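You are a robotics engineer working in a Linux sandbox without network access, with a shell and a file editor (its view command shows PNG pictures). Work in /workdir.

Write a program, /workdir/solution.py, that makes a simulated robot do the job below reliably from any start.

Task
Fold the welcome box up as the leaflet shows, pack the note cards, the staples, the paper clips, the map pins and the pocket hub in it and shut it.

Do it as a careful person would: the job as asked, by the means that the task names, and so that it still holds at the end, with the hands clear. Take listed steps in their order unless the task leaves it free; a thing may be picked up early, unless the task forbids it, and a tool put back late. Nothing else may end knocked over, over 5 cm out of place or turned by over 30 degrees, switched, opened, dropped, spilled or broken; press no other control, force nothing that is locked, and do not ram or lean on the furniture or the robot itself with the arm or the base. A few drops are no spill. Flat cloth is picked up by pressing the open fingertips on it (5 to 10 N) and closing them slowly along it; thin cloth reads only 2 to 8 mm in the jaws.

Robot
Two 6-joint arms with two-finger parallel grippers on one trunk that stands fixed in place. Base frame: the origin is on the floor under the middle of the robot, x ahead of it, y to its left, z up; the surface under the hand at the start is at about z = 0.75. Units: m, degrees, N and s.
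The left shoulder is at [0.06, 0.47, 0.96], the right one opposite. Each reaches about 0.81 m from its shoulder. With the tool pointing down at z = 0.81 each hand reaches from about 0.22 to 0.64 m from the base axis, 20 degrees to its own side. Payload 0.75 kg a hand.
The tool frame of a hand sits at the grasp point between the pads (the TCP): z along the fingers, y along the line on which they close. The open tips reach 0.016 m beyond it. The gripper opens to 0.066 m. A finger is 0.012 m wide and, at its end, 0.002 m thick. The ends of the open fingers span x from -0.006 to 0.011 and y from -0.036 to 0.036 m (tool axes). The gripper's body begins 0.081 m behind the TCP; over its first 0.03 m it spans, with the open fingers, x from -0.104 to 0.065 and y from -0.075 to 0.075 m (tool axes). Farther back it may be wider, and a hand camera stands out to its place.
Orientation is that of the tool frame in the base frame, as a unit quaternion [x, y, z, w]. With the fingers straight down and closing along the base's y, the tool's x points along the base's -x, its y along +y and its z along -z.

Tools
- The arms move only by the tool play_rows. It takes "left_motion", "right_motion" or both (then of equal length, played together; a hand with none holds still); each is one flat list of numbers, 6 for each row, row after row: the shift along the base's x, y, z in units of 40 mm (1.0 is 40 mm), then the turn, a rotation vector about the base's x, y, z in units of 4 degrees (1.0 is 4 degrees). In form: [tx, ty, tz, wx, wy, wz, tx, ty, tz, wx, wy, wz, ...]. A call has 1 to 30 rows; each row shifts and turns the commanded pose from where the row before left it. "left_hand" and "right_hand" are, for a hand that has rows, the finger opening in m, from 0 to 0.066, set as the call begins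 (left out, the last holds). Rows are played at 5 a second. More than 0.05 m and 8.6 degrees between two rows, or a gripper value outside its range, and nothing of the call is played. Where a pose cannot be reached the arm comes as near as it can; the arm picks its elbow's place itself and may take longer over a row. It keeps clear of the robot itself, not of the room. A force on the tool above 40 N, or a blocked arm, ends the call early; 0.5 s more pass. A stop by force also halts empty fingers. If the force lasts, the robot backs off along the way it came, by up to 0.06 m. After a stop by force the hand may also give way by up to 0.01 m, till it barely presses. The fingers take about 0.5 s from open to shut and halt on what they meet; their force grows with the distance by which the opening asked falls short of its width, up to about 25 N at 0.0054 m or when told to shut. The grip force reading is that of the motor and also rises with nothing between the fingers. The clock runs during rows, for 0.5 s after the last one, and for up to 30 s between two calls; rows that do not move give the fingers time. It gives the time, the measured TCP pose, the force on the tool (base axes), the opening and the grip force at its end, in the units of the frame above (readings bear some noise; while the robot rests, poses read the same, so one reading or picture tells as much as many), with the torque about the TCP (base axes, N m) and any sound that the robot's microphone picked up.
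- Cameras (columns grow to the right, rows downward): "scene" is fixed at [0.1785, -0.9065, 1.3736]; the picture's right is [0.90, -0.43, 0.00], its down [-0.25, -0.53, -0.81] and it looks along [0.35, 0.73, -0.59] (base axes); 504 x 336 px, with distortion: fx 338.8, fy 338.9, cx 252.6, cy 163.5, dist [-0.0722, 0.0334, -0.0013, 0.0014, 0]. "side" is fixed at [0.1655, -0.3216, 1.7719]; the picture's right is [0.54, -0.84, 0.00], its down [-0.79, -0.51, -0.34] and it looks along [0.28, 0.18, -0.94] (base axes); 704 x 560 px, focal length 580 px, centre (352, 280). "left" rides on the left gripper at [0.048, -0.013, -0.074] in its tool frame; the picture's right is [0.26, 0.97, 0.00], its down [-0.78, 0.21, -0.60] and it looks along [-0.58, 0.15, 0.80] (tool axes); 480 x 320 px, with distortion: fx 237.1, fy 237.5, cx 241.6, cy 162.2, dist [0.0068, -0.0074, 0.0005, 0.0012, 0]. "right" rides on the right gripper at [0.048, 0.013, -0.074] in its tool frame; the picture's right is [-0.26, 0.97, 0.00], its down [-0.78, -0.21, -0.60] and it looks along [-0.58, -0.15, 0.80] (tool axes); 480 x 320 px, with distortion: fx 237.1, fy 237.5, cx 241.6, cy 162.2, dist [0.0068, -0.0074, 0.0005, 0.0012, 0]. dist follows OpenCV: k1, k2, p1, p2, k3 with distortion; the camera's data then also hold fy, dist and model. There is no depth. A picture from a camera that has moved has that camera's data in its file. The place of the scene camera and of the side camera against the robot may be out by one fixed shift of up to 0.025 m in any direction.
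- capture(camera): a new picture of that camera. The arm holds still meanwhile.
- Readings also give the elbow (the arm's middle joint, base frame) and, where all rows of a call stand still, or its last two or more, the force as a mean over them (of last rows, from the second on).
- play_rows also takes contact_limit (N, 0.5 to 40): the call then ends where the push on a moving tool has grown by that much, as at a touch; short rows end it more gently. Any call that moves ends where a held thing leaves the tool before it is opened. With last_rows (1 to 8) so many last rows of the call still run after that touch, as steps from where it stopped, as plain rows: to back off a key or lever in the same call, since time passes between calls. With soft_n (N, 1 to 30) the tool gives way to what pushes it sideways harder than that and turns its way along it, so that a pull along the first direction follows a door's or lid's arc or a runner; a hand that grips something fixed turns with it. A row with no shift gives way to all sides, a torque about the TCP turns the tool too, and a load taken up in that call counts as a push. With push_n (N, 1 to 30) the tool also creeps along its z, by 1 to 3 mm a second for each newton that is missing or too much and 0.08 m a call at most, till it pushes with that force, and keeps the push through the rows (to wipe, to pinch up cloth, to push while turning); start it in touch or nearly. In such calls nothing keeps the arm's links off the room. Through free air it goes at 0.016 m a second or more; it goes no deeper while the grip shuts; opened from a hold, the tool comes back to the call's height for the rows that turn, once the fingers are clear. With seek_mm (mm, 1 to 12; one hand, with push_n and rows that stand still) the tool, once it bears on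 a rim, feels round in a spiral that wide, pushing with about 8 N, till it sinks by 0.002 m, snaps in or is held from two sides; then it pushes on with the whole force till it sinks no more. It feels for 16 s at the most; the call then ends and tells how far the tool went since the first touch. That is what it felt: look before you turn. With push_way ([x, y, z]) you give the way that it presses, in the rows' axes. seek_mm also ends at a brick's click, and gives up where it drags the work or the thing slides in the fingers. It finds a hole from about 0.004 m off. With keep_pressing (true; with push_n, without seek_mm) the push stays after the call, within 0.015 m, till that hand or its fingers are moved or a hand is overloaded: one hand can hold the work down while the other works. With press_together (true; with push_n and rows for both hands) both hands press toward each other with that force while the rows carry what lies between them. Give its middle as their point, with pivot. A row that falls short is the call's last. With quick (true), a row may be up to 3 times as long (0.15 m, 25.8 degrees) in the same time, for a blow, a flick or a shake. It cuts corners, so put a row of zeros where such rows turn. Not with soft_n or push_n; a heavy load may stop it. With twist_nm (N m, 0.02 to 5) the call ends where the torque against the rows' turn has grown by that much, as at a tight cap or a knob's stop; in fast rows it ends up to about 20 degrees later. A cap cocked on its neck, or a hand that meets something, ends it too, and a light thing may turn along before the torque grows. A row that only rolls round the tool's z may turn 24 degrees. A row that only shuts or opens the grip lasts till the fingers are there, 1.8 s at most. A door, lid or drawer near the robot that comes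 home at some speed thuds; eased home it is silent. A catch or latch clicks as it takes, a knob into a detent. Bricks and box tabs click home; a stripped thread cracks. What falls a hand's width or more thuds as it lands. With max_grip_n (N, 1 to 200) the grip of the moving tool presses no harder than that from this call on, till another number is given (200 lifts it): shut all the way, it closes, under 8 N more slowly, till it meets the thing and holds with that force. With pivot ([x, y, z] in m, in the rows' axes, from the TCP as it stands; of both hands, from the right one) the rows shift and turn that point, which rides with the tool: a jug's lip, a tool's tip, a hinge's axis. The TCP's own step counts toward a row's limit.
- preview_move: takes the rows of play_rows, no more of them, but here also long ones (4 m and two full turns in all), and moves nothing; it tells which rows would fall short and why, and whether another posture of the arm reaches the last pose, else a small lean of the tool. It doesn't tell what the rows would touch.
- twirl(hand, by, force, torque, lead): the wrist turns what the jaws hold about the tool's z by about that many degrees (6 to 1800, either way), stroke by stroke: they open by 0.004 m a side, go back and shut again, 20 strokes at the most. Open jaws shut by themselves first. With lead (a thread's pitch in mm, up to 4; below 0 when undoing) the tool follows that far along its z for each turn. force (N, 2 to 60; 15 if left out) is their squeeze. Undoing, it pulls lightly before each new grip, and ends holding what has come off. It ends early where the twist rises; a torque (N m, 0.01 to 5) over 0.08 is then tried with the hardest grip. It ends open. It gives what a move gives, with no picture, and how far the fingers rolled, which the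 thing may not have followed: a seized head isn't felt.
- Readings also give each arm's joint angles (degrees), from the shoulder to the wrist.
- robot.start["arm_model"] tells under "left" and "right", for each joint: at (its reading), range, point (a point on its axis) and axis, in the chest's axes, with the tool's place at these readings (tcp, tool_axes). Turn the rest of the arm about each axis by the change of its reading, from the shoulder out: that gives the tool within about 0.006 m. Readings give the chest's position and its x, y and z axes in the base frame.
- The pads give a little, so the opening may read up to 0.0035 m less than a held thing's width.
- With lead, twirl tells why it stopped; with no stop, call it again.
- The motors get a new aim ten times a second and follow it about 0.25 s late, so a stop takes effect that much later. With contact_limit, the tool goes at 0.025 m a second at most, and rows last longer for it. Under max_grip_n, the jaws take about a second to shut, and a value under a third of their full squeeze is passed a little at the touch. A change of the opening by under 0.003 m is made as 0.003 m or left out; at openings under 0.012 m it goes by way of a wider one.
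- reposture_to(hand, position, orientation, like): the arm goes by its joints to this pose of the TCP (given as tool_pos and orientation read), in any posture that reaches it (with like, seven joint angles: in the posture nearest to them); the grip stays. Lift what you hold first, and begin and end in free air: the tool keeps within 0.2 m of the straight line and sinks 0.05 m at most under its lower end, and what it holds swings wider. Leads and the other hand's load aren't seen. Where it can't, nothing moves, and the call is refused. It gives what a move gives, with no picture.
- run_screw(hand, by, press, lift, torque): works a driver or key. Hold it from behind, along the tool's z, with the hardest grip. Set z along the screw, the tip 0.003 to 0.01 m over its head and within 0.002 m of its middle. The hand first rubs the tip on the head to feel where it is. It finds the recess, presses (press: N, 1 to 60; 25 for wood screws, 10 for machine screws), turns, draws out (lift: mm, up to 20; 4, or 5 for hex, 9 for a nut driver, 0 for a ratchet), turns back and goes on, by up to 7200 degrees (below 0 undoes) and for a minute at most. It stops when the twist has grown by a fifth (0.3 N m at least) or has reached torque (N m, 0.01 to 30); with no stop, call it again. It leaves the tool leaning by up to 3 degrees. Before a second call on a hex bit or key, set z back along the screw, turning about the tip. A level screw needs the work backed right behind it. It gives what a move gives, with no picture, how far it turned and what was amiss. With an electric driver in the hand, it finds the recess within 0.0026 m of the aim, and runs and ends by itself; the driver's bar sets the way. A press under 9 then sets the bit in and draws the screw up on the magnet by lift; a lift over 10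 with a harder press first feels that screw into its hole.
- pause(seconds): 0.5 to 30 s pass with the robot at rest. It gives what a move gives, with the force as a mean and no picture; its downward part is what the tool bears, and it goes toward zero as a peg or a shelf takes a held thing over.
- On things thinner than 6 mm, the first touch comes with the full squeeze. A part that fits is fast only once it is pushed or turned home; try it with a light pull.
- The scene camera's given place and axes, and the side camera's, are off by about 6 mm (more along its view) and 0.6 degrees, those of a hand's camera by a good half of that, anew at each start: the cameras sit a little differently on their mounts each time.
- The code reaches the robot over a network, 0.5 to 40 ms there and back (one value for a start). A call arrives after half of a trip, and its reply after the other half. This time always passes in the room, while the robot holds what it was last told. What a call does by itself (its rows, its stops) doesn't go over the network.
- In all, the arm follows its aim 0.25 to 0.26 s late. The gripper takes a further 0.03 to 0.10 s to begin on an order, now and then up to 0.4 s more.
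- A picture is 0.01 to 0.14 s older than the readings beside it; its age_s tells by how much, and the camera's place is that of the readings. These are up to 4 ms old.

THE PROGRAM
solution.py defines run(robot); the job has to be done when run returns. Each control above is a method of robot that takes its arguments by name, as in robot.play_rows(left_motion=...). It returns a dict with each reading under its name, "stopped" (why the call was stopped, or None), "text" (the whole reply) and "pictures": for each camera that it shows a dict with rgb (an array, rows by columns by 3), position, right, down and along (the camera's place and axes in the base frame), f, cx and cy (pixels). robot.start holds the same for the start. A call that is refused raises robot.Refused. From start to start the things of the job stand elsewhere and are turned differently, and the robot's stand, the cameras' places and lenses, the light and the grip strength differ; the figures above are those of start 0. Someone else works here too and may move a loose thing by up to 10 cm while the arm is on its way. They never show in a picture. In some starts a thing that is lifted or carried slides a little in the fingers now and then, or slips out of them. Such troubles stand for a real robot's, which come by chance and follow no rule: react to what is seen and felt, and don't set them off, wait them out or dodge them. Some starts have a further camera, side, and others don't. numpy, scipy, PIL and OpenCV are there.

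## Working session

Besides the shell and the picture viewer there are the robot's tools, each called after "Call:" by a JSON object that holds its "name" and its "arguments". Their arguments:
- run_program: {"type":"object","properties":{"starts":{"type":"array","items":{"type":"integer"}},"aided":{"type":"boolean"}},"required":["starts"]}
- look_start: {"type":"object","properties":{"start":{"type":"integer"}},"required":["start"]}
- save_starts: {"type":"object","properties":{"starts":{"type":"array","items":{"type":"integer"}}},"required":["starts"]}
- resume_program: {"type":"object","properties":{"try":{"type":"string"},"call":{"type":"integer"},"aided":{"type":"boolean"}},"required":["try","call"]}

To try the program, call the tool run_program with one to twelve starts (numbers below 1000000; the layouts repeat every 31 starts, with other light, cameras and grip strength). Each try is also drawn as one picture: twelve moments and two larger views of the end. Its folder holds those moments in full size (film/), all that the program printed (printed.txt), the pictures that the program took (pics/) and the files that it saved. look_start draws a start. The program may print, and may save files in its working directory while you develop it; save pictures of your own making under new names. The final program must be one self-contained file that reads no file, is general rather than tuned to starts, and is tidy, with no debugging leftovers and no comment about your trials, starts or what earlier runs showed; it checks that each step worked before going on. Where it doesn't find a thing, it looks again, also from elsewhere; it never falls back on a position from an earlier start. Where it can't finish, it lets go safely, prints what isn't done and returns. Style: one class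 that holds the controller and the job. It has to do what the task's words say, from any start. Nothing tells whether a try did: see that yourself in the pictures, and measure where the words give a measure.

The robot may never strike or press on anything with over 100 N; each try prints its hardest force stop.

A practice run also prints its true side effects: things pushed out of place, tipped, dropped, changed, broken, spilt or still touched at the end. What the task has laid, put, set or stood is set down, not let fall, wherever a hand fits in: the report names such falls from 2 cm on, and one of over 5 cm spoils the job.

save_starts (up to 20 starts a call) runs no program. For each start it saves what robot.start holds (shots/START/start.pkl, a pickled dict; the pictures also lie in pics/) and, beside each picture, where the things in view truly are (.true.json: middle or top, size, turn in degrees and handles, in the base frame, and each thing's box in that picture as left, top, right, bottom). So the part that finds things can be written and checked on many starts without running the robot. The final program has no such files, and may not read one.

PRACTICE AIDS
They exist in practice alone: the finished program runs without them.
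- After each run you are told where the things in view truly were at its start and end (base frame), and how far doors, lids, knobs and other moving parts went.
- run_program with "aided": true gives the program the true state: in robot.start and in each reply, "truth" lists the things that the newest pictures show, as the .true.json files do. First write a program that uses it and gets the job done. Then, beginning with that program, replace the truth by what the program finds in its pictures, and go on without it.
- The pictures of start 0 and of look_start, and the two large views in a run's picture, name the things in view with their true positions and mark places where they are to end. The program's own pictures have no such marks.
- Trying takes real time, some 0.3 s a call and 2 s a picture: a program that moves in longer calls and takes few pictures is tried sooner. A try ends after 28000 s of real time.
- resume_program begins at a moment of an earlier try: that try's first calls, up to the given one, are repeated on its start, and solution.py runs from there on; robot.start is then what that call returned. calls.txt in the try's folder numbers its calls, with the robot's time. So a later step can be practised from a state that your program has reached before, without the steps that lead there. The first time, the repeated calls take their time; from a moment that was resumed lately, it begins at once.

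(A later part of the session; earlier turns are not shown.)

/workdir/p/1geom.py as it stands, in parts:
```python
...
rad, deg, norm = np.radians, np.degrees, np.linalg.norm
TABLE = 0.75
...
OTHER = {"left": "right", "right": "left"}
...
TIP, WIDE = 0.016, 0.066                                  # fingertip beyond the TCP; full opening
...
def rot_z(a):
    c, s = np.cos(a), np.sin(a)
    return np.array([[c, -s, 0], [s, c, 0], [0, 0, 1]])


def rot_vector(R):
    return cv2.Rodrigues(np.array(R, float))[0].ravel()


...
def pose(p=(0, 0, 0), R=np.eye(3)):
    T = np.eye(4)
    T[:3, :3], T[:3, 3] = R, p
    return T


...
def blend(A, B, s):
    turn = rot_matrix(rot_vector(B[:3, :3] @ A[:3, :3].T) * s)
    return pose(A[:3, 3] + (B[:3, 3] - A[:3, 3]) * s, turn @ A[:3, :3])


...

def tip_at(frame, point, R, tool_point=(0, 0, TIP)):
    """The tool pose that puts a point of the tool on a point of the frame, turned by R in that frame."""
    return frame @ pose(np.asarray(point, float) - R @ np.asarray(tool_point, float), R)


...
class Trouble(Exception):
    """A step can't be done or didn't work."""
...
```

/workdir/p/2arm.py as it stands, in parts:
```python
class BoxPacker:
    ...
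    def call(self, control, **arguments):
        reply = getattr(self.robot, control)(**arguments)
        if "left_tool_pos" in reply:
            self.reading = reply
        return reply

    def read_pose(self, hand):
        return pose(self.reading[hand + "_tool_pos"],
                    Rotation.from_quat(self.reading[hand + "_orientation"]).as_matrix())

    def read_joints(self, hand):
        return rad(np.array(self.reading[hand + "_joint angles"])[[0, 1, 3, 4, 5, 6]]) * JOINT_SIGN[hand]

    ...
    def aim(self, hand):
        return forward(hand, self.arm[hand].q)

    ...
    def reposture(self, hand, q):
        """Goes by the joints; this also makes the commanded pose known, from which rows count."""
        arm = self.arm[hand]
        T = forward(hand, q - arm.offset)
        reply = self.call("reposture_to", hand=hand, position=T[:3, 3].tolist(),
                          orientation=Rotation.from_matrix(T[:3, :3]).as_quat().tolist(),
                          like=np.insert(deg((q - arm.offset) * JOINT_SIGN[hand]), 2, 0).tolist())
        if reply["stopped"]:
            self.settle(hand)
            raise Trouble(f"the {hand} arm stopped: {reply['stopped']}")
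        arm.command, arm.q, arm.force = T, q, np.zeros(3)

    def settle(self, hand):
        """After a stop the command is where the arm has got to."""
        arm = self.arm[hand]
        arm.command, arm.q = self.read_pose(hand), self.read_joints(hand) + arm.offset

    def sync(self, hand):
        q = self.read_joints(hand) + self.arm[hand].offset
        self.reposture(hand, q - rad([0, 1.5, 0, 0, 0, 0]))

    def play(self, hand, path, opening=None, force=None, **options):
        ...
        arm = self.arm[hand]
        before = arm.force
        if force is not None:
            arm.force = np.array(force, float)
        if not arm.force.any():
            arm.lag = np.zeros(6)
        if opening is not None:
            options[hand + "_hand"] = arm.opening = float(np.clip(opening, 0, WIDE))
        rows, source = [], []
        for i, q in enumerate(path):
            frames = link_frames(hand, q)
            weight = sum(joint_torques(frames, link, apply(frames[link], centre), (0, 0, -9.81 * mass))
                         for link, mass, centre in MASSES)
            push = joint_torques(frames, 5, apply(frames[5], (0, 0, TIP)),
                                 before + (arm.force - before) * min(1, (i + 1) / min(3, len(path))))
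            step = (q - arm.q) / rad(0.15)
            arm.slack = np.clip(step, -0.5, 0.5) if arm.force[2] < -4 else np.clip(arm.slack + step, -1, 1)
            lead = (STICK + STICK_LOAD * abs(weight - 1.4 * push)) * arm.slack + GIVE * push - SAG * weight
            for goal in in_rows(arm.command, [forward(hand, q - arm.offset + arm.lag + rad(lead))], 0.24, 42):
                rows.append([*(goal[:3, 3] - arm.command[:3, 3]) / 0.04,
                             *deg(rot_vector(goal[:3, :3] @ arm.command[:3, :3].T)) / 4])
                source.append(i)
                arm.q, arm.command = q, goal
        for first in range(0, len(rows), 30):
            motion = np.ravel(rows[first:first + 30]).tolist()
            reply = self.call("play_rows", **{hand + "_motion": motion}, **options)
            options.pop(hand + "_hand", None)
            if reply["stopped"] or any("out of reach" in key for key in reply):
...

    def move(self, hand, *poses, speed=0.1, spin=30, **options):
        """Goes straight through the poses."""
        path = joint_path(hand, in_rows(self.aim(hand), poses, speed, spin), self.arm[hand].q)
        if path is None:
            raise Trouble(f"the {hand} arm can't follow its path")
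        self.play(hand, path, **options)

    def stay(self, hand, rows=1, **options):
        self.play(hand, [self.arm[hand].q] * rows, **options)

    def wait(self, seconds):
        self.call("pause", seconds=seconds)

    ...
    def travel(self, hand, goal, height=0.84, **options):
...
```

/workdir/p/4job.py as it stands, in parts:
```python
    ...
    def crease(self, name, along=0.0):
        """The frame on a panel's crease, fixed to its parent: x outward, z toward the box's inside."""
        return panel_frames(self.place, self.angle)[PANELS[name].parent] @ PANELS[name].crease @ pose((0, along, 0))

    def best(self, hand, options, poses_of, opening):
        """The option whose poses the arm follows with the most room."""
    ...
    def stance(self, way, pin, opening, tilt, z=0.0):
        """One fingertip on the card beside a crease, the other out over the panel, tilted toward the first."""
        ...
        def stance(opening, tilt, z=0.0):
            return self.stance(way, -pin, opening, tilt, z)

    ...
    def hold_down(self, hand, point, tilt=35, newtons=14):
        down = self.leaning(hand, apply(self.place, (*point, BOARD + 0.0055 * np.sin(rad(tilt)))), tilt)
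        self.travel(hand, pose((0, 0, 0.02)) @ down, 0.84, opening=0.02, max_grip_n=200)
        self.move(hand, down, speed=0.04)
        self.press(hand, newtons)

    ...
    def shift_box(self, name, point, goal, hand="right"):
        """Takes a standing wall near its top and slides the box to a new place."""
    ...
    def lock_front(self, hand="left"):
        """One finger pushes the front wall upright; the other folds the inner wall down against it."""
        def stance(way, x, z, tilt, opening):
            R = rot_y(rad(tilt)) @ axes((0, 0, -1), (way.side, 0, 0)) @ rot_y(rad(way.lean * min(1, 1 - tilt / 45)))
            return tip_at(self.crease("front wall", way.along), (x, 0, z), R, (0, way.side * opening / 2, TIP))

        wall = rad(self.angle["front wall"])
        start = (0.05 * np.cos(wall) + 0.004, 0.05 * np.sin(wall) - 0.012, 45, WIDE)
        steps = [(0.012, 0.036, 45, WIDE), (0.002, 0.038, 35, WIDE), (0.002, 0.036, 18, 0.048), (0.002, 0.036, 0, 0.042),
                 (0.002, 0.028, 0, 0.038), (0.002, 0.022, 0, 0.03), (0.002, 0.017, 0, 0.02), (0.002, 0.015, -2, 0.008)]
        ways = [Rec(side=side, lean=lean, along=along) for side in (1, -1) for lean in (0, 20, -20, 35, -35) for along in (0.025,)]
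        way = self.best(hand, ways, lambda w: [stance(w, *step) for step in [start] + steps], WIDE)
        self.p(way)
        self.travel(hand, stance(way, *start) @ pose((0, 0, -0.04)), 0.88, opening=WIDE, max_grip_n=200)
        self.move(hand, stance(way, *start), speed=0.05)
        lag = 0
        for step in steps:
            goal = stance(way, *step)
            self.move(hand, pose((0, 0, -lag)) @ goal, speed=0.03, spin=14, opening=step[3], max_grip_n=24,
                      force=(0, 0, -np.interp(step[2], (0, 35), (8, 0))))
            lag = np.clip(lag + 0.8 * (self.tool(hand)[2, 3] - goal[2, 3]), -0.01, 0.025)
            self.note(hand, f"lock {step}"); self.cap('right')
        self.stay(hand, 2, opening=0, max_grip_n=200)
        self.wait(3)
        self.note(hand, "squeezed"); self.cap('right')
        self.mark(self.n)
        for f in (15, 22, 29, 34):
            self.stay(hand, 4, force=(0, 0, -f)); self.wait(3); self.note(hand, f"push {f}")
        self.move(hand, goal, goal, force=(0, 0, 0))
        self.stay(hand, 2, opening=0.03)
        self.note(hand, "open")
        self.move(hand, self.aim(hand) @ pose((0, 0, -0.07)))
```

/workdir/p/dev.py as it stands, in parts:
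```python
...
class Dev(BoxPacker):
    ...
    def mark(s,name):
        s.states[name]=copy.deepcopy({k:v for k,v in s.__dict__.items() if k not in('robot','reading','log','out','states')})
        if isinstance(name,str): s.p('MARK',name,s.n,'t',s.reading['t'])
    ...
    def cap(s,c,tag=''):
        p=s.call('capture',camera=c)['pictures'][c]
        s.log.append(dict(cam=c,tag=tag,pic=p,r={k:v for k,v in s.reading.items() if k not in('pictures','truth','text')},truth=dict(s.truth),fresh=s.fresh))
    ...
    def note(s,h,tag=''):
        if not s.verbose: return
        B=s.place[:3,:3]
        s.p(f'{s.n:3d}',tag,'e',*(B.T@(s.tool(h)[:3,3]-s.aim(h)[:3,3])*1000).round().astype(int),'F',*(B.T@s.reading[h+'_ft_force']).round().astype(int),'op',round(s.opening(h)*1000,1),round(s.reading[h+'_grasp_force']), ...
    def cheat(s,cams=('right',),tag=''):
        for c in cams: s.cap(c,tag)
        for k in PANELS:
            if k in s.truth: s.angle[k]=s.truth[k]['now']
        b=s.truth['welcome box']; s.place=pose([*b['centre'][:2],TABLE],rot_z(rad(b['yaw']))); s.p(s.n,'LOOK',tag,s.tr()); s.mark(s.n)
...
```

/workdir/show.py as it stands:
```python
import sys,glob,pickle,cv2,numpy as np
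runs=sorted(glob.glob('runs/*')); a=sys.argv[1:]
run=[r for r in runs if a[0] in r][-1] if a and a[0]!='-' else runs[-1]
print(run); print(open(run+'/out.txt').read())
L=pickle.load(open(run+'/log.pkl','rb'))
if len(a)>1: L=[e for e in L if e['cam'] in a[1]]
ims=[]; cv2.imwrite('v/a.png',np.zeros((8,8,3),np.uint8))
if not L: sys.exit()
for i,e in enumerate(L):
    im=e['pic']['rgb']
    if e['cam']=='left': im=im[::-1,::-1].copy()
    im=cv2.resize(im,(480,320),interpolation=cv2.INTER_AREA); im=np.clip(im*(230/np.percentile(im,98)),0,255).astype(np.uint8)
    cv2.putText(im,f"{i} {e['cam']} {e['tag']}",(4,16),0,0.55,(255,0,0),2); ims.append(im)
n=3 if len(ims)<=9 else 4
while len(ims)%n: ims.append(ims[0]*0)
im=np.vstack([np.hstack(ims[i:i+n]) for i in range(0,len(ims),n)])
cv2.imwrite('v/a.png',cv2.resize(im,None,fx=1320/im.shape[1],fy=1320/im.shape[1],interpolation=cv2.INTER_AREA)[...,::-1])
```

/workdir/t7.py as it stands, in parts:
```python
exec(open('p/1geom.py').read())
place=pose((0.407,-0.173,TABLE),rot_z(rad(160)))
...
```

```bash
cd /workdir && ls runs/039_start29; for r in 038 039 040 041; do sed -n '/^STATE=/,$p' runs/${r}_start29/solution.py 2>/dev/null; done
```

```text
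calls.txt
film
film.png
log.pkl
out.txt
pics
printed.txt
solution.py
states.pkl
STATE=('037_start29',315)
def job(d):
    d.shift_box('right side',0.02,pose((0.40,-0.175,TABLE),rot_z(rad(160)))); d.cheat(('left',))
    d.hold_down('right',(-0.025,0.045),42,20); d.cheat(('left','right'))
    d.lock_front(); d.cheat(('left','right'))
STATE=('038_start29',322)
def job(d):
    d.hold_down('right',(-0.025,0.045),42,20); d.cheat(('left','right'))
    d.lock_front(); d.cheat(('left','right'))
STATE=('039_start29',329)
def job(d):
    d.lock_front(); d.cheat(('left','right'))
STATE=('039_start29',329)
def job(d):
    d.lock_front(); d.cheat(('left','right'))
```

```bash
cd /workdir
python3 - <<'E'
s=open('p/4job.py').read()
i=s.index("        for f in (15, 22, 29, 34):"); j=s.index("        self.move(hand, goal, goal")
s=s[:i]+s[j:]
s=s.replace("self.stay(hand, 2, opening=0.03)","self.stay(hand, 2, opening=0.04)").replace('''self.note(hand, f"lock {step}"); self.cap('right')''','''self.cap('right'); self.note(hand, f"lock {step}")''')
open('p/4job.py','w').write(s)
E
cat > p/x.py <<'E'
STATE=('053_start29',301)
def job(d):
    d.shift_box('right side',0.02,pose((0.40,-0.175,TABLE),rot_z(rad(160)))); d.cheat(('left',))
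    d.hold_down('right',(-0.025,0.045),42,20); d.cheat(('left','right'))
    d.lock_front(); d.cheat(('left','right'))
E
./mk
```

```text
(no output)
```

Call:
{"name": "resume_program", "arguments": {"try": "053_start29", "call": 301, "aided": true}}

```text
start 29: the program ran to its end; ended at 674 s after 30 calls; force stops 1, the hardest at 47 N; side effects: kit box is still touched; kit box inner is still touched; picture: runs/054_start29/film.png
truly, at the start (base frame, m): welcome box middle [0.407, -0.18, 0.751], turned 160.0 degrees; note cards middle [0.367, 0.118, 0.763], turned 119.0 degrees; welcome box inside top [0.406, -0.181, 0.753], turned 160.0 degrees; staples middle [0.456, 0.13, 0.762], turned -156.0 degrees; paper clips middle [0.426, 0.189, 0.764], turned -151.0 degrees; map pins middle [0.545, 0.169, 0.764], turned -158.0 degrees; pocket hub middle [0.514, 0.229, 0.762], turned -152.0 degrees; welcome box right front ear middle [0.326, -0.036, 0.751], turned to -0.0 degrees (shut 90.0, open 0.0); welcome box right side middle [0.289, -0.137, 0.751], turned to 0.0 degrees (shut 90.0, open 0.0); welcome box right back ear middle [0.253, -0.235, 0.751], turned to 0.0 degrees (shut 90.0, open 0.0); welcome box front wall middle [0.443, -0.08, 0.751], turned to -0.0 degrees (shut 90.0, open 0.0); goods tray middle [0.455, 0.161, 0.754], turned 116.0 degrees; welcome box wall top middle [0.452, -0.055, 0.751], turned to -0.0 degrees (shut 90.0, open 0.0); welcome box inner wall middle [0.462, -0.029, 0.751], turned to -0.0 degrees (shut 90.0, open 0.0); welcome box back wall middle [0.37, -0.279, 0.751], turned to -0.0 degrees (shut 90.0, open 0.0); welcome box right lid wing middle [0.226, -0.337, 0.751], turned to 0.0 degrees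 (shut 90.0, open 0.0)
truly, at the end (base frame, m): welcome box middle [0.408, -0.175, 0.751], turned 160.0 degrees; note cards middle [0.367, 0.118, 0.763], turned 119.0 degrees; welcome box inside top [0.407, -0.177, 0.753], turned 160.0 degrees; staples middle [0.456, 0.13, 0.762], turned -156.0 degrees; paper clips middle [0.426, 0.189, 0.764], turned -151.0 degrees; map pins middle [0.545, 0.169, 0.764], turned -158.0 degrees; pocket hub middle [0.514, 0.229, 0.762], turned -152.0 degrees; welcome box wall top middle [0.436, -0.098, 0.8], turned to 91.0 degrees (shut 90.0, open 0.0); welcome box inner wall middle [0.427, -0.123, 0.8], turned to 2.5 degrees (shut 90.0, open 0.0); welcome box front wall middle [0.437, -0.097, 0.776], turned to 85.0 degrees (shut 90.0, open 0.0); welcome box back wall middle [0.372, -0.275, 0.751], turned to 0.0 degrees (shut 90.0, open 0.0); welcome box left back ear middle [0.451, -0.275, 0.776], turned to 87.9 degrees (shut 90.0, open 0.0); welcome box right front ear middle [0.367, -0.077, 0.776], turned to 89.3 degrees (shut 90.0, open 0.0); welcome box right back ear middle [0.311, -0.224, 0.776], turned to 88.4 degrees (shut 90.0, open 0.0); welcome box left side middle [0.504, -0.21, 0.776], turned to 88.8 degrees (shut 90.0, open 0.0); welcome box left front ear middle [0.503, -0.128, 0.776], turned to 91.6 degrees (shut 90.0, open 0.0)
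truly, parts that move: welcome box right front ear turns from 90 (shut) to 0 (open) degrees: -0 at the start, -0 to 106 on the way, 89.3 at the end; welcome box right side turns from 90 (shut) to 0 (open) degrees: 0 at the start, 0 to 83.7 on the way, 81.7 at the end; welcome box right back ear turns from 90 (shut) to 0 (open) degrees: 0 at the start, 0 to 88.8 on the way, 88.4 at the end; welcome box front wall turns from 90 (shut) to 0 (open) degrees: -0 at the start, -0.1 to 90.8 on the way, 85 at the end; welcome box wall top turns from 90 (shut) to 0 (open) degrees: -0 at the start, -0 to 146.5 on the way, 91 at the end; welcome box inner wall turns from 90 (shut) to 0 (open) degrees: -0 at the start, -1.1 to 14.9 on the way, 2.5 at the end; welcome box back wall turns from 90 (shut) to 0 (open) degrees: -0 at the start, -0 to 0.1 on the way, 0 at the end; welcome box right lid wing turns from 90 (shut) to 0 (open) degrees: 0 at the start, 0 to 0.6 on the way, 0.6 at the end
```

```bash
cd /workdir && python3 show.py
```

```text
runs/054_start29
308 LOOK  box 0.405 -0.174 160  fw=41 wt=76 iw=0
316 LOOK  box 0.407 -0.173 160 
namespace(side=1, lean=-35, along=0.025)
320 lock (0.012, 0.036, 45, 0.066) e -7 -6 9 F 9 -7 3 op 66.0 0 box 0.407 -0.173 160  rfe=85 fw=69
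322 lock (0.002, 0.038, 35, 0.066) e -15 -11 16 F -6 0 2 op 66.0 0 box 0.407 -0.173 160  rfe=90 fw=76
324 lock (0.002, 0.036, 18, 0.048) e -14 -4 28 F 1 -4 15 op 48.3 0 box 0.407 -0.173 160  rfe=99 fw=84 wt=78
326 lock (0.002, 0.036, 0, 0.042) e -13 2 42 F 6 -8 22 op 42.5 1 box 0.407 -0.173 160  rfe=106 fw=91 wt=87 iw=4 ls=89 lfe=98
328 lock (0.002, 0.028, 0, 0.038) e -14 4 49 F 9 -6 31 op 39.8 4 box 0.407 -0.173 160  rfe=98
330 lock (0.002, 0.022, 0, 0.03) e -15 5 55 F 8 -5 34 op 32.0 6 box 0.407 -0.174 160 
331 STOP stopped in row 2 (left hand): the force on the tool passed its limit at 47 N (the readings are from after the stop); the commanded pose is now the measured one
331 NOTE stopped in row 2 (left hand) : the force on the tool passed its limit at 47 N (the readings are from after the stop); the commanded pose is now the measured one
=step[3], max_grip_n=24,
    ~~~~~~~~~^^^^^^^^^^^^^^^^^^^^^^^^^^^^^^^^^^^^^^^^^^^^^^^^^^^^^^^^^^^^^^^^^^^^^^^^^^^^^^^^^^^^^^
              force=(0, 0, -np.interp(step[2], (0, 35), (8, 0))))
              ^^^^^^^^^^^^^^^^^^^^^^^^^^^^^^^^^^^^^^^^^^^^^^^^^^^
  File "solution.py", line 366, in move
    self.play(hand, path, **options)
    ~~~~~~~~~^^^^^^^^^^^^^^^^^^^^^^^
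  File "solution.py", line 359, in play
    raise Trouble(f"the {hand} arm stopped: {reply['stopped'] or 'a row fell short'}")
<run_path>.Trouble: the left arm stopped: stopped in row 2 (left hand): the force on the tool passed its limit at 47 N (the readings are from after the stop); the commanded pose is now the measured one

real 50 calls 331
```

View /workdir/v/a.png

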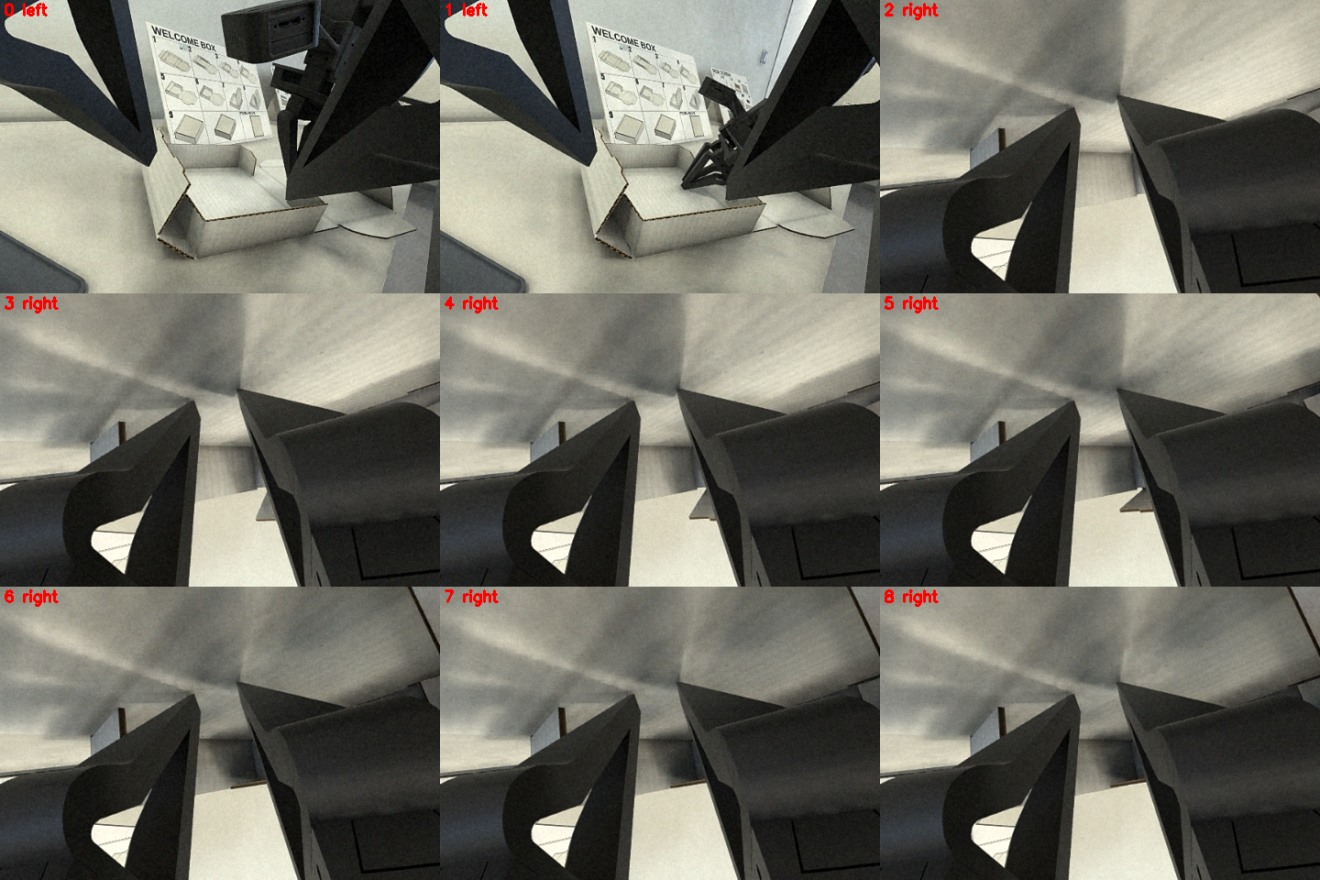

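```bash
cd /workdir && python3 - <<'E'
s=open('p/4job.py').read()
i=s.index("        wall = rad(self.angle[\"front wall\"])")
s=s[:i]+'''        wall = rad(self.angle["front wall"])
        start = (0.05 * np.cos(wall) + 0.004, 0.05 * np.sin(wall) - 0.016, 48, WIDE)
        steps = [((0.014, 0.029, 48, WIDE), (6, 0)), ((0.004, 0.03, 45, 0.062), (10, 0)), ((0.003, 0.028, 33, 0.053), (8, 3)),
                 ((0.003, 0.026, 24, 0.05), (3, 10)), ((0.003, 0.023, 12, 0.042), (2, 12)), ((0.003, 0.021, 0, 0.033), (5, 9)),
                 ((0.002, 0.017, 0, 0.022), (6, 5)), ((0.002, 0.015, -3, 0.008), (6, 2))]
        ways = [Rec(side=side, lean=lean, along=along) for side in (1, -1) for lean in (0, 20, -20, 35, -35) for along in (0.025,)]
        way = self.best(hand, ways, lambda w: [stance(w, *start)] + [stance(w, *step) for step, _ in steps], WIDE)
        self.travel(hand, stance(way, *start) @ pose((0, 0, -0.04)), 0.88, opening=WIDE, max_grip_n=200)
        self.move(hand, stance(way, *start), speed=0.05)
        out = self.crease("front wall")[:3, :3]
        for step, (inward, down) in steps:
            goal = stance(way, *step)
            self.move(hand, goal, speed=0.03, spin=14, opening=step[3], max_grip_n=24, force=out @ (-inward, 0, -down))
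            self.catch_up(hand)
            self.cap('right'); self.note(hand, f"lock {step}")
        self.stay(hand, 2, opening=0, max_grip_n=200)
        self.wait(3)
        self.note(hand, "squeezed"); self.cap('right')
        self.mark(self.n)
        self.stay(hand, 2, opening=0.04, force=(0, 0, 0))
        self.note(hand, "open")
        self.move(hand, self.aim(hand) @ pose((0, 0, -0.07)))
'''
s=s.replace("min(1, 1 - tilt / 45)","np.clip(1 - tilt / 45, 0, 1)")
open('p/4job.py','w').write(s)
open('p/2arm.py','a').write('''
    def catch_up(self, hand):
        """Makes up for most of what a loaded arm trails its aim, unless it pushes hard already."""
        arm = self.arm[hand]
        if norm(self.reading[hand + "_ft_force"]) < 20:
            arm.lag = arm.lag + 0.6 * np.clip(arm.q - arm.offset - self.read_joints(hand), -rad(2), rad(2))
''')
E
cat > p/x.py <<'E'
STATE=('054_start29',316)
def job(d):
    d.lock_front(); d.cheat(('left','right'))
E
./mk
```

```text
(no output)
```

Call:
{"name": "resume_program", "arguments": {"try": "054_start29", "call": 316, "aided": true}}

```text
start 29: the program ran to its end; ended at 667 s after 8 calls; force stops 1, the hardest at 40 N; side effects: kit box is still touched; kit box front is still touched; kit box inner is still touched; picture: runs/055_start29/film.png
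truly, at the start (base frame, m): welcome box middle [0.407, -0.18, 0.751], turned 160.0 degrees; note cards middle [0.367, 0.118, 0.763], turned 119.0 degrees; welcome box inside top [0.406, -0.181, 0.753], turned 160.0 degrees; staples middle [0.456, 0.13, 0.762], turned -156.0 degrees; paper clips middle [0.426, 0.189, 0.764], turned -151.0 degrees; map pins middle [0.545, 0.169, 0.764], turned -158.0 degrees; pocket hub middle [0.514, 0.229, 0.762], turned -152.0 degrees; welcome box right front ear middle [0.326, -0.036, 0.751], turned to -0.0 degrees (shut 90.0, open 0.0); welcome box right side middle [0.289, -0.137, 0.751], turned to 0.0 degrees (shut 90.0, open 0.0); welcome box right back ear middle [0.253, -0.235, 0.751], turned to 0.0 degrees (shut 90.0, open 0.0); welcome box front wall middle [0.443, -0.08, 0.751], turned to -0.0 degrees (shut 90.0, open 0.0); goods tray middle [0.455, 0.161, 0.754], turned 116.0 degrees; welcome box wall top middle [0.452, -0.055, 0.751], turned to -0.0 degrees (shut 90.0, open 0.0); welcome box inner wall middle [0.462, -0.029, 0.751], turned to -0.0 degrees (shut 90.0, open 0.0); welcome box back wall middle [0.37, -0.279, 0.751], turned to -0.0 degrees (shut 90.0, open 0.0); welcome box right lid wing middle [0.226, -0.337, 0.751], turned to 0.0 degrees (shut 90.0, open 0.0)
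truly, at the end (base frame, m): welcome box middle [0.407, -0.178, 0.752], turned 161.0 degrees; note cards middle [0.367, 0.118, 0.763], turned 119.0 degrees; welcome box inside top [0.406, -0.179, 0.753], turned 161.0 degrees; staples middle [0.456, 0.13, 0.762], turned -156.0 degrees; paper clips middle [0.426, 0.189, 0.764], turned -151.0 degrees; map pins middle [0.545, 0.169, 0.764], turned -158.0 degrees; pocket hub middle [0.514, 0.229, 0.762], turned -152.0 degrees; welcome box wall top middle [0.435, -0.099, 0.801], turned to 72.9 degrees (shut 90.0, open 0.0); welcome box inner wall middle [0.427, -0.122, 0.811], turned to 0.2 degrees (shut 90.0, open 0.0); welcome box front wall middle [0.435, -0.098, 0.776], turned to 83.3 degrees (shut 90.0, open 0.0); welcome box back wall middle [0.371, -0.278, 0.752], turned to 0.0 degrees (shut 90.0, open 0.0); welcome box right front ear middle [0.361, -0.081, 0.779], turned to 93.2 degrees (shut 90.0, open 0.0); welcome box left back ear middle [0.452, -0.278, 0.777], turned to 87.8 degrees (shut 90.0, open 0.0); welcome box right back ear middle [0.307, -0.227, 0.778], turned to 88.4 degrees (shut 90.0, open 0.0); welcome box left side middle [0.504, -0.212, 0.776], turned to 85.9 degrees (shut 90.0, open 0.0); welcome box left front ear middle [0.502, -0.13, 0.778], turned to 92.4 degrees (shut 90.0, open 0.0)
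truly, parts that move: welcome box right front ear turns from 90 (shut) to 0 (open) degrees: -0 at the start, -0 to 108.3 on the way, 93.2 at the end; welcome box right side turns from 90 (shut) to 0 (open) degrees: 0 at the start, 0 to 83.4 on the way, 83.4 at the end; welcome box right back ear turns from 90 (shut) to 0 (open) degrees: 0 at the start, 0 to 88.4 on the way, 88.4 at the end; welcome box front wall turns from 90 (shut) to 0 (open) degrees: -0 at the start, -0 to 91.6 on the way, 83.3 at the end; welcome box wall top turns from 90 (shut) to 0 (open) degrees: -0 at the start, -0 to 79.6 on the way, 72.9 at the end; welcome box inner wall turns from 90 (shut) to 0 (open) degrees: -0 at the start, -0 to 1.1 on the way, 0.2 at the end; welcome box back wall turns from 90 (shut) to 0 (open) degrees: -0 at the start, -0 to 0.1 on the way, 0 at the end; welcome box right lid wing turns from 90 (shut) to 0 (open) degrees: 0 at the start, 0 to 0.6 on the way, 0.6 at the end
```

```bash
cd /workdir && python3 show.py
```

```text
runs/055_start29
321 lock (0.014, 0.029, 48, 0.066) e 6 12 7 F 8 -9 0 op 66.0 0 box 0.407 -0.173 160  rfe=106 fw=89 wt=74 lfe=96
323 lock (0.004, 0.03, 45, 0.062) e 3 5 7 F 10 -17 4 op 63.2 3 box 0.407 -0.173 160  rfe=108 rs=83 fw=92
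324 STOP stopped in row 2 (right hand): the force on the tool passed its limit at 40 N (the readings are from after the stop); the commanded pose is now the measured one
324 NOTE stopped in row 2 (right hand) : the force on the tool passed its limit at 40 N (the readings are from after the stop); the commanded pose is now the measured one
on.py", line 612, in lock_front
    self.move(hand, goal, speed=0.03, spin=14, opening=step[3], max_grip_n=24, force=out @ (-inward, 0, -down))
    ~~~~~~~~~^^^^^^^^^^^^^^^^^^^^^^^^^^^^^^^^^^^^^^^^^^^^^^^^^^^^^^^^^^^^^^^^^^^^^^^^^^^^^^^^^^^^^^^^^^^^^^^^^^
  File "solution.py", line 366, in move
    self.play(hand, path, **options)
    ~~~~~~~~~^^^^^^^^^^^^^^^^^^^^^^^
  File "solution.py", line 359, in play
    raise Trouble(f"the {hand} arm stopped: {reply['stopped'] or 'a row fell short'}")
<run_path>.Trouble: the left arm stopped: stopped in row 2 (right hand): the force on the tool passed its limit at 40 N (the readings are from after the stop); the commanded pose is now the measured one

real 19 calls 324
```

```bash
cd /workdir && python3 - <<'E'
s=open('p/4job.py').read()
s=s.replace("((0.014, 0.029, 48, WIDE), (6, 0)), ((0.004, 0.03, 45, 0.062), (10, 0)), ((0.003, 0.028, 33, 0.053), (8, 3))","((0.016, 0.029, 48, WIDE), (3, 1)), ((0.007, 0.03, 45, 0.062), (6, 1)), ((0.005, 0.028, 33, 0.053), (6, 3))")
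s=s.replace('''f"lock {step}")''','''f"lock {step} R{self.reading['right_ft_force']}")''')
open('p/4job.py','w').write(s)
E
cat > p/x.py <<'E'
STATE=('054_start29',316)
def job(d):
    d.note('right'); d.stay('right',2,force=(0,0,-14)); d.note('right')
    d.lock_front(); d.cheat(('left','right'))
E
./mk
```

```text
(no output)
```

Call:
{"name": "resume_program", "arguments": {"try": "054_start29", "call": 316, "aided": true}}

```text
start 29: the program ran to its end; ended at 687 s after 30 calls; force stops 0; side effects: none; picture: runs/056_start29/film.png
truly, at the start (base frame, m): welcome box middle [0.407, -0.18, 0.751], turned 160.0 degrees; note cards middle [0.367, 0.118, 0.763], turned 119.0 degrees; welcome box inside top [0.406, -0.181, 0.753], turned 160.0 degrees; staples middle [0.456, 0.13, 0.762], turned -156.0 degrees; paper clips middle [0.426, 0.189, 0.764], turned -151.0 degrees; map pins middle [0.545, 0.169, 0.764], turned -158.0 degrees; pocket hub middle [0.514, 0.229, 0.762], turned -152.0 degrees; welcome box right front ear middle [0.326, -0.036, 0.751], turned to -0.0 degrees (shut 90.0, open 0.0); welcome box right side middle [0.289, -0.137, 0.751], turned to 0.0 degrees (shut 90.0, open 0.0); welcome box right back ear middle [0.253, -0.235, 0.751], turned to 0.0 degrees (shut 90.0, open 0.0); welcome box front wall middle [0.443, -0.08, 0.751], turned to -0.0 degrees (shut 90.0, open 0.0); goods tray middle [0.455, 0.161, 0.754], turned 116.0 degrees; welcome box wall top middle [0.452, -0.055, 0.751], turned to -0.0 degrees (shut 90.0, open 0.0); welcome box inner wall middle [0.462, -0.029, 0.751], turned to -0.0 degrees (shut 90.0, open 0.0); welcome box back wall middle [0.37, -0.279, 0.751], turned to -0.0 degrees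 (shut 90.0, open 0.0); welcome box right lid wing middle [0.226, -0.337, 0.751], turned to 0.0 degrees (shut 90.0, open 0.0)
truly, at the end (base frame, m): welcome box middle [0.406, -0.177, 0.752], turned 158.0 degrees; note cards middle [0.367, 0.118, 0.763], turned 119.0 degrees; welcome box inside top [0.405, -0.178, 0.753], turned 158.0 degrees; staples middle [0.456, 0.13, 0.762], turned -156.0 degrees; paper clips middle [0.426, 0.189, 0.764], turned -151.0 degrees; map pins middle [0.545, 0.169, 0.764], turned -158.0 degrees; pocket hub middle [0.514, 0.229, 0.762], turned -152.0 degrees; welcome box left back ear middle [0.446, -0.279, 0.777], turned to 87.8 degrees (shut 90.0, open 0.0); welcome box back wall middle [0.365, -0.274, 0.752], turned to 0.0 degrees (shut 90.0, open 0.0); welcome box right front ear middle [0.369, -0.075, 0.776], turned to 85.8 degrees (shut 90.0, open 0.0); welcome box inner wall middle [0.438, -0.098, 0.8], turned to 33.1 degrees (shut 90.0, open 0.0); welcome box left side middle [0.501, -0.216, 0.776], turned to 87.4 degrees (shut 90.0, open 0.0); welcome box right back ear middle [0.306, -0.221, 0.776], turned to 88.3 degrees (shut 90.0, open 0.0); welcome box wall top middle [0.448, -0.075, 0.791], turned to 80.4 degrees (shut 90.0, open 0.0); welcome box right side middle [0.311, -0.138, 0.776], turned to 88.3 degrees (shut 90.0, open 0.0); welcome box front wall middle [0.443, -0.087, 0.77], turned to 50.3 degrees (shut 90.0, open 0.0)
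truly, parts that move: welcome box right front ear turns from 90 (shut) to 0 (open) degrees: -0 at the start, -0 to 107.1 on the way, 85.8 at the end; welcome box right side turns from 90 (shut) to 0 (open) degrees: 0 at the start, 0 to 91.7 on the way, 88.3 at the end; welcome box right back ear turns from 90 (shut) to 0 (open) degrees: 0 at the start, 0 to 88.4 on the way, 88.3 at the end; welcome box front wall turns from 90 (shut) to 0 (open) degrees: -0 at the start, -0 to 90.9 on the way, 50.3 at the end; welcome box wall top turns from 90 (shut) to 0 (open) degrees: -0 at the start, -0 to 98.2 on the way, 80.4 at the end; welcome box inner wall turns from 90 (shut) to 0 (open) degrees: -0 at the start, -0 to 63.5 on the way, 33.1 at the end; welcome box back wall turns from 90 (shut) to 0 (open) degrees: -0 at the start, -0 to 0.7 on the way, 0 at the end; welcome box right lid wing turns from 90 (shut) to 0 (open) degrees: 0 at the start, 0 to 0 on the way, 0 at the end
```

```bash
cd /workdir && python3 show.py
```

```text
runs/056_start29
316  e 1 -3 3 F -2 -2 21 op 19.7 0 box 0.407 -0.173 160 
317  e 1 -3 3 F -1 -1 16 op 19.7 0 box 0.407 -0.173 160 
322 lock (0.016, 0.029, 48, 0.066) R[-0.1, -0.4, 17.0] e 1 3 5 F 9 -7 1 op 66.0 0 box 0.407 -0.173 160  rfe=86 fw=72
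324 lock (0.007, 0.03, 45, 0.062) R[-0.8, -1.0, 18.8] e 1 5 7 F 5 -9 1 op 62.6 1 box 0.407 -0.173 160  rfe=107 fw=90 wt=73 lfe=97
326 lock (0.005, 0.028, 33, 0.053) R[-1.2, -0.4, 17.6] e 0 4 5 F -7 -2 3 op 53.4 1 box 0.407 -0.173 161  lfe=100
328 lock (0.003, 0.026, 24, 0.05) R[0.0, -0.7, 17.5] e 4 -1 -8 F -1 -1 8 op 50.7 0 box 0.407 -0.173 161  rfe=96 rs=92 fw=88 wt=96 iw=14 ls=92
329 STOP stopped in row 5 (left hand): the held thing left the tool; the commanded pose is now the measured one
329 NOTE stopped in row 5 (left hand) : the held thing left the tool; the commanded pose is now the measured one
331 lock (0.003, 0.023, 12, 0.042) R[-1.8, -1.2, 5.2] e 5 1 -3 F 5 -5 3 op 42.2 0 box 0.407 -0.173 161  rfe=90 wt=98 iw=29 ls=90
332 STOP stopped in row 6 (left hand): the held thing left the tool; the commanded pose is now the measured one
332 NOTE stopped in row 6 (left hand) : the held thing left the tool; the commanded pose is now the measured one
334 lock (0.003, 0.021, 0, 0.033) R[0.3, -0.8, -0.4] e 11 18 5 F 6 -7 4 op 32.6 4 box 0.396 -0.189 160  iw=40
335 STOP stopped in row 2 (left hand): the held thing left the tool; the commanded pose is now the measured one
335 NOTE stopped in row 2 (left hand) : the held thing left the tool; the commanded pose is now the measured one
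337 lock (0.002, 0.017, 0, 0.022) R[0.1, -0.7, 0.6] e 7 20 10 F -2 3 2 op 22.4 3 box 0.397 -0.192 159  iw=55
339 lock (0.002, 0.015, -3, 0.008) R[0.2, 0.0, 0.7] e 5 19 14 F 4 -5 2 op 18.4 20 box 0.4 -0.187 158 tilt1 iw=62
341 squeezed e 2 15 12 F 0 2 5 op 18.4 33 box 0.403 -0.184 158  wt=96 iw=64
343 open e -1 12 15 F 0 0 1 op 40.5 0 box 0.407 -0.179 157  iw=40
346 LOOK  box 0.406 -0.177 158  rfe=86 rs=88 fw=50 wt=80 iw=33 ls=87
real 52 calls 346
```

```bash
cd /workdir && python3 - <<'E'
import json,pickle,cv2,numpy as np
for t in json.load(open('shots/29/pics/000_side.true.json'))['things']:
    if any(k in t['name'] for k in('inner','wall top','front wall','flap','back wall','box lid')): print({k:v for k,v in t.items() if k not in('box',)})
L=pickle.load(open('runs/056_start29/log.pkl','rb'))
e=L[-3]
for k in('inner wall','wall top','front wall','welcome box'): print(k in e['fresh'],e['truth'][k])
print(e['fresh'])
ims=[cv2.resize(x['pic']['rgb'][90:260,110:330],None,fx=3,fy=3,interpolation=cv2.INTER_CUBIC)[::-1,::-1] for x in (L[-5],L[-3])]
cv2.imwrite('v/a.png',np.hstack(ims)[...,::-1])
E
```

```text
{'name': 'welcome box front wall', 'centre': [0.443, -0.08, 0.751], 'moves': 'turns', 'axis': [0.94, -0.34, 0.0], 'pivot': [0.435, -0.103, 0.751], 'now': -0.0, 'shut_open': [90.0, 0.0]}
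{'name': 'welcome box wall top', 'centre': [0.452, -0.055, 0.751], 'moves': 'turns', 'axis': [0.94, -0.34, 0.0], 'pivot': [0.451, -0.058, 0.751], 'now': -0.0, 'shut_open': [90.0, 0.0]}
{'name': 'welcome box inner wall', 'centre': [0.462, -0.029, 0.751], 'handles': [[0.467, -0.015, 0.751]], 'moves': 'turns', 'axis': [0.94, -0.34, 0.0], 'pivot': [0.454, -0.052, 0.751], 'now': -0.0, 'shut_open': [90.0, 0.0]}
{'name': 'welcome box back wall', 'centre': [0.37, -0.279, 0.751], 'moves': 'turns', 'axis': [-0.94, 0.34, 0.0], 'pivot': [0.379, -0.256, 0.751], 'now': -0.0, 'shut_open': [90.0, 0.0]}
True {'name': 'welcome box inner wall', 'centre': [0.428, -0.122, 0.777], 'handles': [[0.426, -0.128, 0.762]], 'moves': 'turns', 'axis': [0.93, -0.38, 0.0], 'pivot': [0.432, -0.114, 0.799], 'now': 63.5, 'shut_open': [90.0, 0.0]}
True {'name': 'welcome box wall top', 'centre': [0.433, -0.111, 0.799], 'moves': 'turns', 'axis': [0.93, -0.38, 0.0], 'pivot': [0.434, -0.108, 0.799], 'now': 95.9, 'shut_open': [90.0, 0.0]}
True {'name': 'welcome box front wall', 'centre': [0.434, -0.108, 0.776], 'moves': 'turns', 'axis': [0.93, -0.38, 0.0], 'pivot': [0.434, -0.109, 0.752], 'now': 88.7, 'shut_open': [90.0, 0.0]}
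True {'name': 'welcome box', 'centre': [0.403, -0.184, 0.751], 'size': [0.203, 0.163, 0.003], 'yaw': 158.0, 'tilt': 0, 'foot_top_z': [0.75, 0.753]}
{'inner wall', 'wall top', 'front wall', 'map pins', 'pocket hub', 'welcome box', 'right front ear', 'staples', 'back wall', 'note cards', 'right back ear', 'left side', 'right side', 'inside', 'left back ear', 'paper clips'}
```

View /workdir/v/a.png

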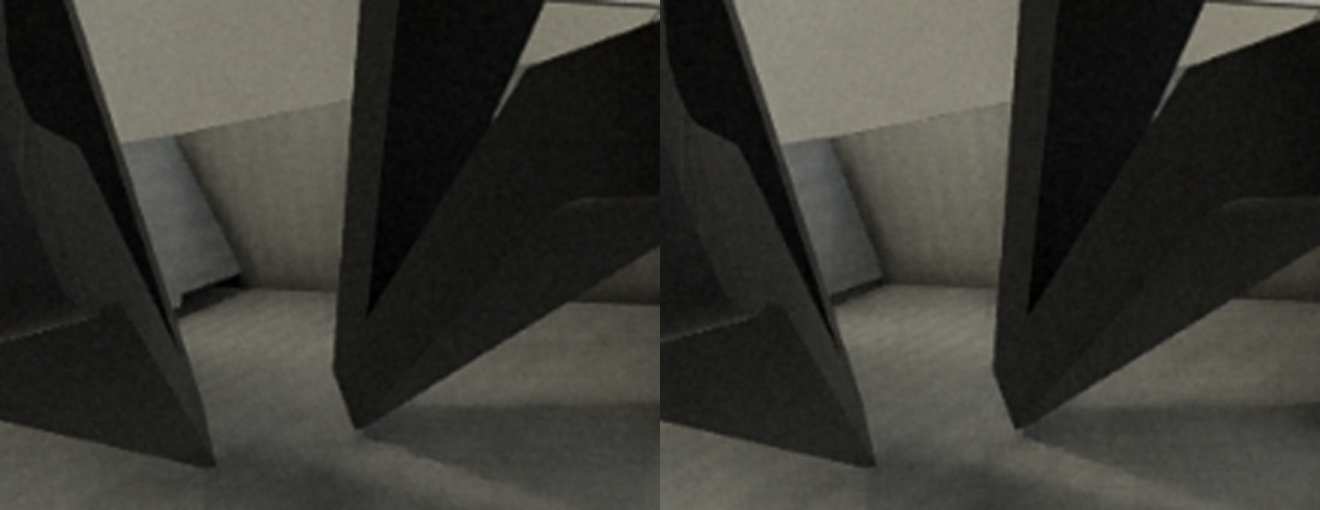

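```bash
cd /workdir
python3 - <<'E'
s=open('p/2arm.py').read()
i=s.index("                rows.append([*(goal"); j=s.index("    def move(")
s=s[:i]+'''                commands.append(goal)
                arm.q, arm.command = q, goal
        while len(commands) > 1:
            reply = self.call("play_rows", **{hand + "_motion": as_rows(commands[:31])}, **options)
            options.pop(hand + "_hand", None)
            done = 30
            if "left the tool" in str(reply["stopped"]):  # a panel gave way: both arms take up their loads again
                done = int(re.search(r"row (\\d+)", reply["stopped"])[1])
                back = {hand: commands[done], OTHER[hand]: self.arm[OTHER[hand]].command}
                reply = self.call("play_rows", **{h + "_motion": as_rows([blend(self.read_pose(h), T, s / 3) for s in range(4)])
                                                  for h, T in back.items()})
            if reply["stopped"] or any("out of reach" in key for key in reply):
                self.settle()
                raise Trouble(f"the {hand} arm stopped: {reply['stopped'] or 'a row fell short'}")
            commands = commands[done:]

'''+s[j:]
s=s.replace("rows, source = [], []","commands = [arm.command]")
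s=s.replace("            self.settle(hand)\n","            self.settle()\n")
i=s.index("    def settle("); j=s.index("    def sync(")
s=s[:i]+'''    def settle(self):
        """After a stop the commands are where the arms have got to."""
        for hand, arm in self.arm.items():
            arm.command, arm.q, arm.force = self.read_pose(hand), self.read_joints(hand) + arm.offset, np.zeros(3)

'''+s[j:]
open('p/2arm.py','w').write(s)
s=open('p/1geom.py').read()
s=s.replace("def tip_at(","""def as_rows(poses):
    return [float(v) for A, B in zip(poses, poses[1:])
            for v in (*(B[:3, 3] - A[:3, 3]) / 0.04, *deg(rot_vector(B[:3, :3] @ A[:3, :3].T)) / 4)]


def tip_at(""")
open('p/1geom.py','w').write(s)
s=open('p/4job.py').read()
s=s.replace("opening=step[3], max_grip_n=24, force=out @ (-inward, 0, -down))","force=out @ (-inward, 0, -down),\n                      **(dict(opening=step[3]) if step[2] > 20 else dict(opening=0, max_grip_n=12) if step[2] > 5 else {}))")
open('p/4job.py','w').write(s)
E
./mk
```

```text
(no output)
```

Call:
{"name": "resume_program", "arguments": {"try": "054_start29", "call": 316, "aided": true}}

```text
start 29: the program ran to its end; ended at 683 s after 27 calls; force stops 0; side effects: kit box is still touched; picture: runs/057_start29/film.png
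truly, at the start (base frame, m): welcome box middle [0.407, -0.18, 0.751], turned 160.0 degrees; note cards middle [0.367, 0.118, 0.763], turned 119.0 degrees; welcome box inside top [0.406, -0.181, 0.753], turned 160.0 degrees; staples middle [0.456, 0.13, 0.762], turned -156.0 degrees; paper clips middle [0.426, 0.189, 0.764], turned -151.0 degrees; map pins middle [0.545, 0.169, 0.764], turned -158.0 degrees; pocket hub middle [0.514, 0.229, 0.762], turned -152.0 degrees; welcome box right front ear middle [0.326, -0.036, 0.751], turned to -0.0 degrees (shut 90.0, open 0.0); welcome box right side middle [0.289, -0.137, 0.751], turned to 0.0 degrees (shut 90.0, open 0.0); welcome box right back ear middle [0.253, -0.235, 0.751], turned to 0.0 degrees (shut 90.0, open 0.0); welcome box front wall middle [0.443, -0.08, 0.751], turned to -0.0 degrees (shut 90.0, open 0.0); goods tray middle [0.455, 0.161, 0.754], turned 116.0 degrees; welcome box wall top middle [0.452, -0.055, 0.751], turned to -0.0 degrees (shut 90.0, open 0.0); welcome box inner wall middle [0.462, -0.029, 0.751], turned to -0.0 degrees (shut 90.0, open 0.0); welcome box back wall middle [0.37, -0.279, 0.751], turned to -0.0 degrees (shut 90.0, open 0.0); welcome box right lid wing middle [0.226, -0.337, 0.751], turned to 0.0 degrees (shut 90.0, open 0.0)
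truly, at the end (base frame, m): welcome box middle [0.408, -0.176, 0.751], turned 160.0 degrees; note cards middle [0.367, 0.118, 0.763], turned 119.0 degrees; welcome box inside top [0.408, -0.178, 0.753], turned 160.0 degrees; staples middle [0.456, 0.13, 0.762], turned -156.0 degrees; paper clips middle [0.426, 0.189, 0.764], turned -151.0 degrees; map pins middle [0.545, 0.169, 0.764], turned -158.0 degrees; pocket hub middle [0.514, 0.229, 0.762], turned -152.0 degrees; welcome box back wall middle [0.373, -0.276, 0.752], turned to 0.2 degrees (shut 90.0, open 0.0); welcome box left back ear middle [0.453, -0.276, 0.777], turned to 87.9 degrees (shut 90.0, open 0.0); welcome box right front ear middle [0.366, -0.076, 0.776], turned to 85.8 degrees (shut 90.0, open 0.0); welcome box inner wall middle [0.437, -0.096, 0.8], turned to 34.2 degrees (shut 90.0, open 0.0); welcome box right back ear middle [0.311, -0.226, 0.776], turned to 88.4 degrees (shut 90.0, open 0.0); welcome box wall top middle [0.445, -0.073, 0.791], turned to 79.6 degrees (shut 90.0, open 0.0); welcome box left side middle [0.505, -0.211, 0.776], turned to 87.4 degrees (shut 90.0, open 0.0); welcome box front wall middle [0.441, -0.085, 0.77], turned to 50.3 degrees (shut 90.0, open 0.0); welcome box right side middle [0.312, -0.142, 0.776], turned to 88.2 degrees (shut 90.0, open 0.0)
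truly, parts that move: welcome box right front ear turns from 90 (shut) to 0 (open) degrees: -0 at the start, -0 to 107.3 on the way, 85.8 at the end; welcome box right side turns from 90 (shut) to 0 (open) degrees: 0 at the start, 0 to 91.7 on the way, 88.2 at the end; welcome box right back ear turns from 90 (shut) to 0 (open) degrees: 0 at the start, 0 to 88.4 on the way, 88.4 at the end; welcome box front wall turns from 90 (shut) to 0 (open) degrees: -0 at the start, -0 to 90.8 on the way, 50.3 at the end; welcome box wall top turns from 90 (shut) to 0 (open) degrees: -0 at the start, -0 to 98.1 on the way, 79.6 at the end; welcome box inner wall turns from 90 (shut) to 0 (open) degrees: -0 at the start, -0 to 65.9 on the way, 34.2 at the end; welcome box back wall turns from 90 (shut) to 0 (open) degrees: -0 at the start, -0 to 2.3 on the way, 0.2 at the end; welcome box right lid wing turns from 90 (shut) to 0 (open) degrees: 0 at the start, 0 to 0 on the way, 0 at the end
```

```bash
cd /workdir && python3 show.py
```

```text
runs/057_start29
316  e 1 -3 3 F -2 -2 21 op 19.7 0 box 0.407 -0.173 160 
317  e 1 -3 3 F -1 -1 16 op 19.7 0 box 0.407 -0.173 160 
322 lock (0.016, 0.029, 48, 0.066) R[-0.3, -0.6, 17.0] e 1 3 5 F 8 -7 2 op 66.0 0 box 0.407 -0.173 160  rfe=86 fw=72
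324 lock (0.007, 0.03, 45, 0.062) R[-0.5, -1.4, 17.4] e 1 6 7 F 7 -10 2 op 62.6 1 box 0.407 -0.173 160  rfe=107 fw=91 wt=73 lfe=98
326 lock (0.005, 0.028, 33, 0.053) R[-0.8, -0.7, 17.9] e 1 4 4 F -7 -2 2 op 53.7 1 box 0.407 -0.174 161  iw=2
328 lock (0.003, 0.026, 24, 0.05) R[1.2, 0.6, 16.5] e 4 0 -8 F -3 0 8 op 50.0 0 box 0.407 -0.174 161  rfe=96 rs=92 fw=87 wt=96 iw=15 ls=91
330 lock (0.003, 0.023, 12, 0.042) R[-1.8, 0.1, 17.2] e 5 -2 -9 F 1 -3 5 op 35.4 2 box 0.407 -0.174 161  rfe=91 wt=92 iw=50 ls=90
332 lock (0.003, 0.021, 0, 0.033) R[-0.8, -1.7, 16.5] e 5 -2 -8 F 10 -13 5 op 24.5 10 box 0.407 -0.174 161  fw=89 wt=98 iw=60
334 lock (0.002, 0.017, 0, 0.022) R[-0.5, -3.1, 20.1] e 3 3 -4 F 1 -5 0 op 24.5 10 box 0.408 -0.176 160 
336 lock (0.002, 0.015, -3, 0.008) R[-3.0, -4.4, 22.8] e 2 11 1 F 3 -6 -3 op 24.8 11 box 0.409 -0.176 160 tilt1
338 squeezed e 2 10 5 F 4 -8 -1 op 22.8 27 box 0.409 -0.176 160 tilt2 wt=94 iw=66 bw=2
340 open e 7 14 5 F 4 -2 1 op 40.1 1 box 0.408 -0.176 160  wt=97 iw=47 bw=0
343 LOOK  box 0.408 -0.176 160  rfe=86 rs=88 fw=50 wt=80 iw=34 ls=87
real 43 calls 343
```

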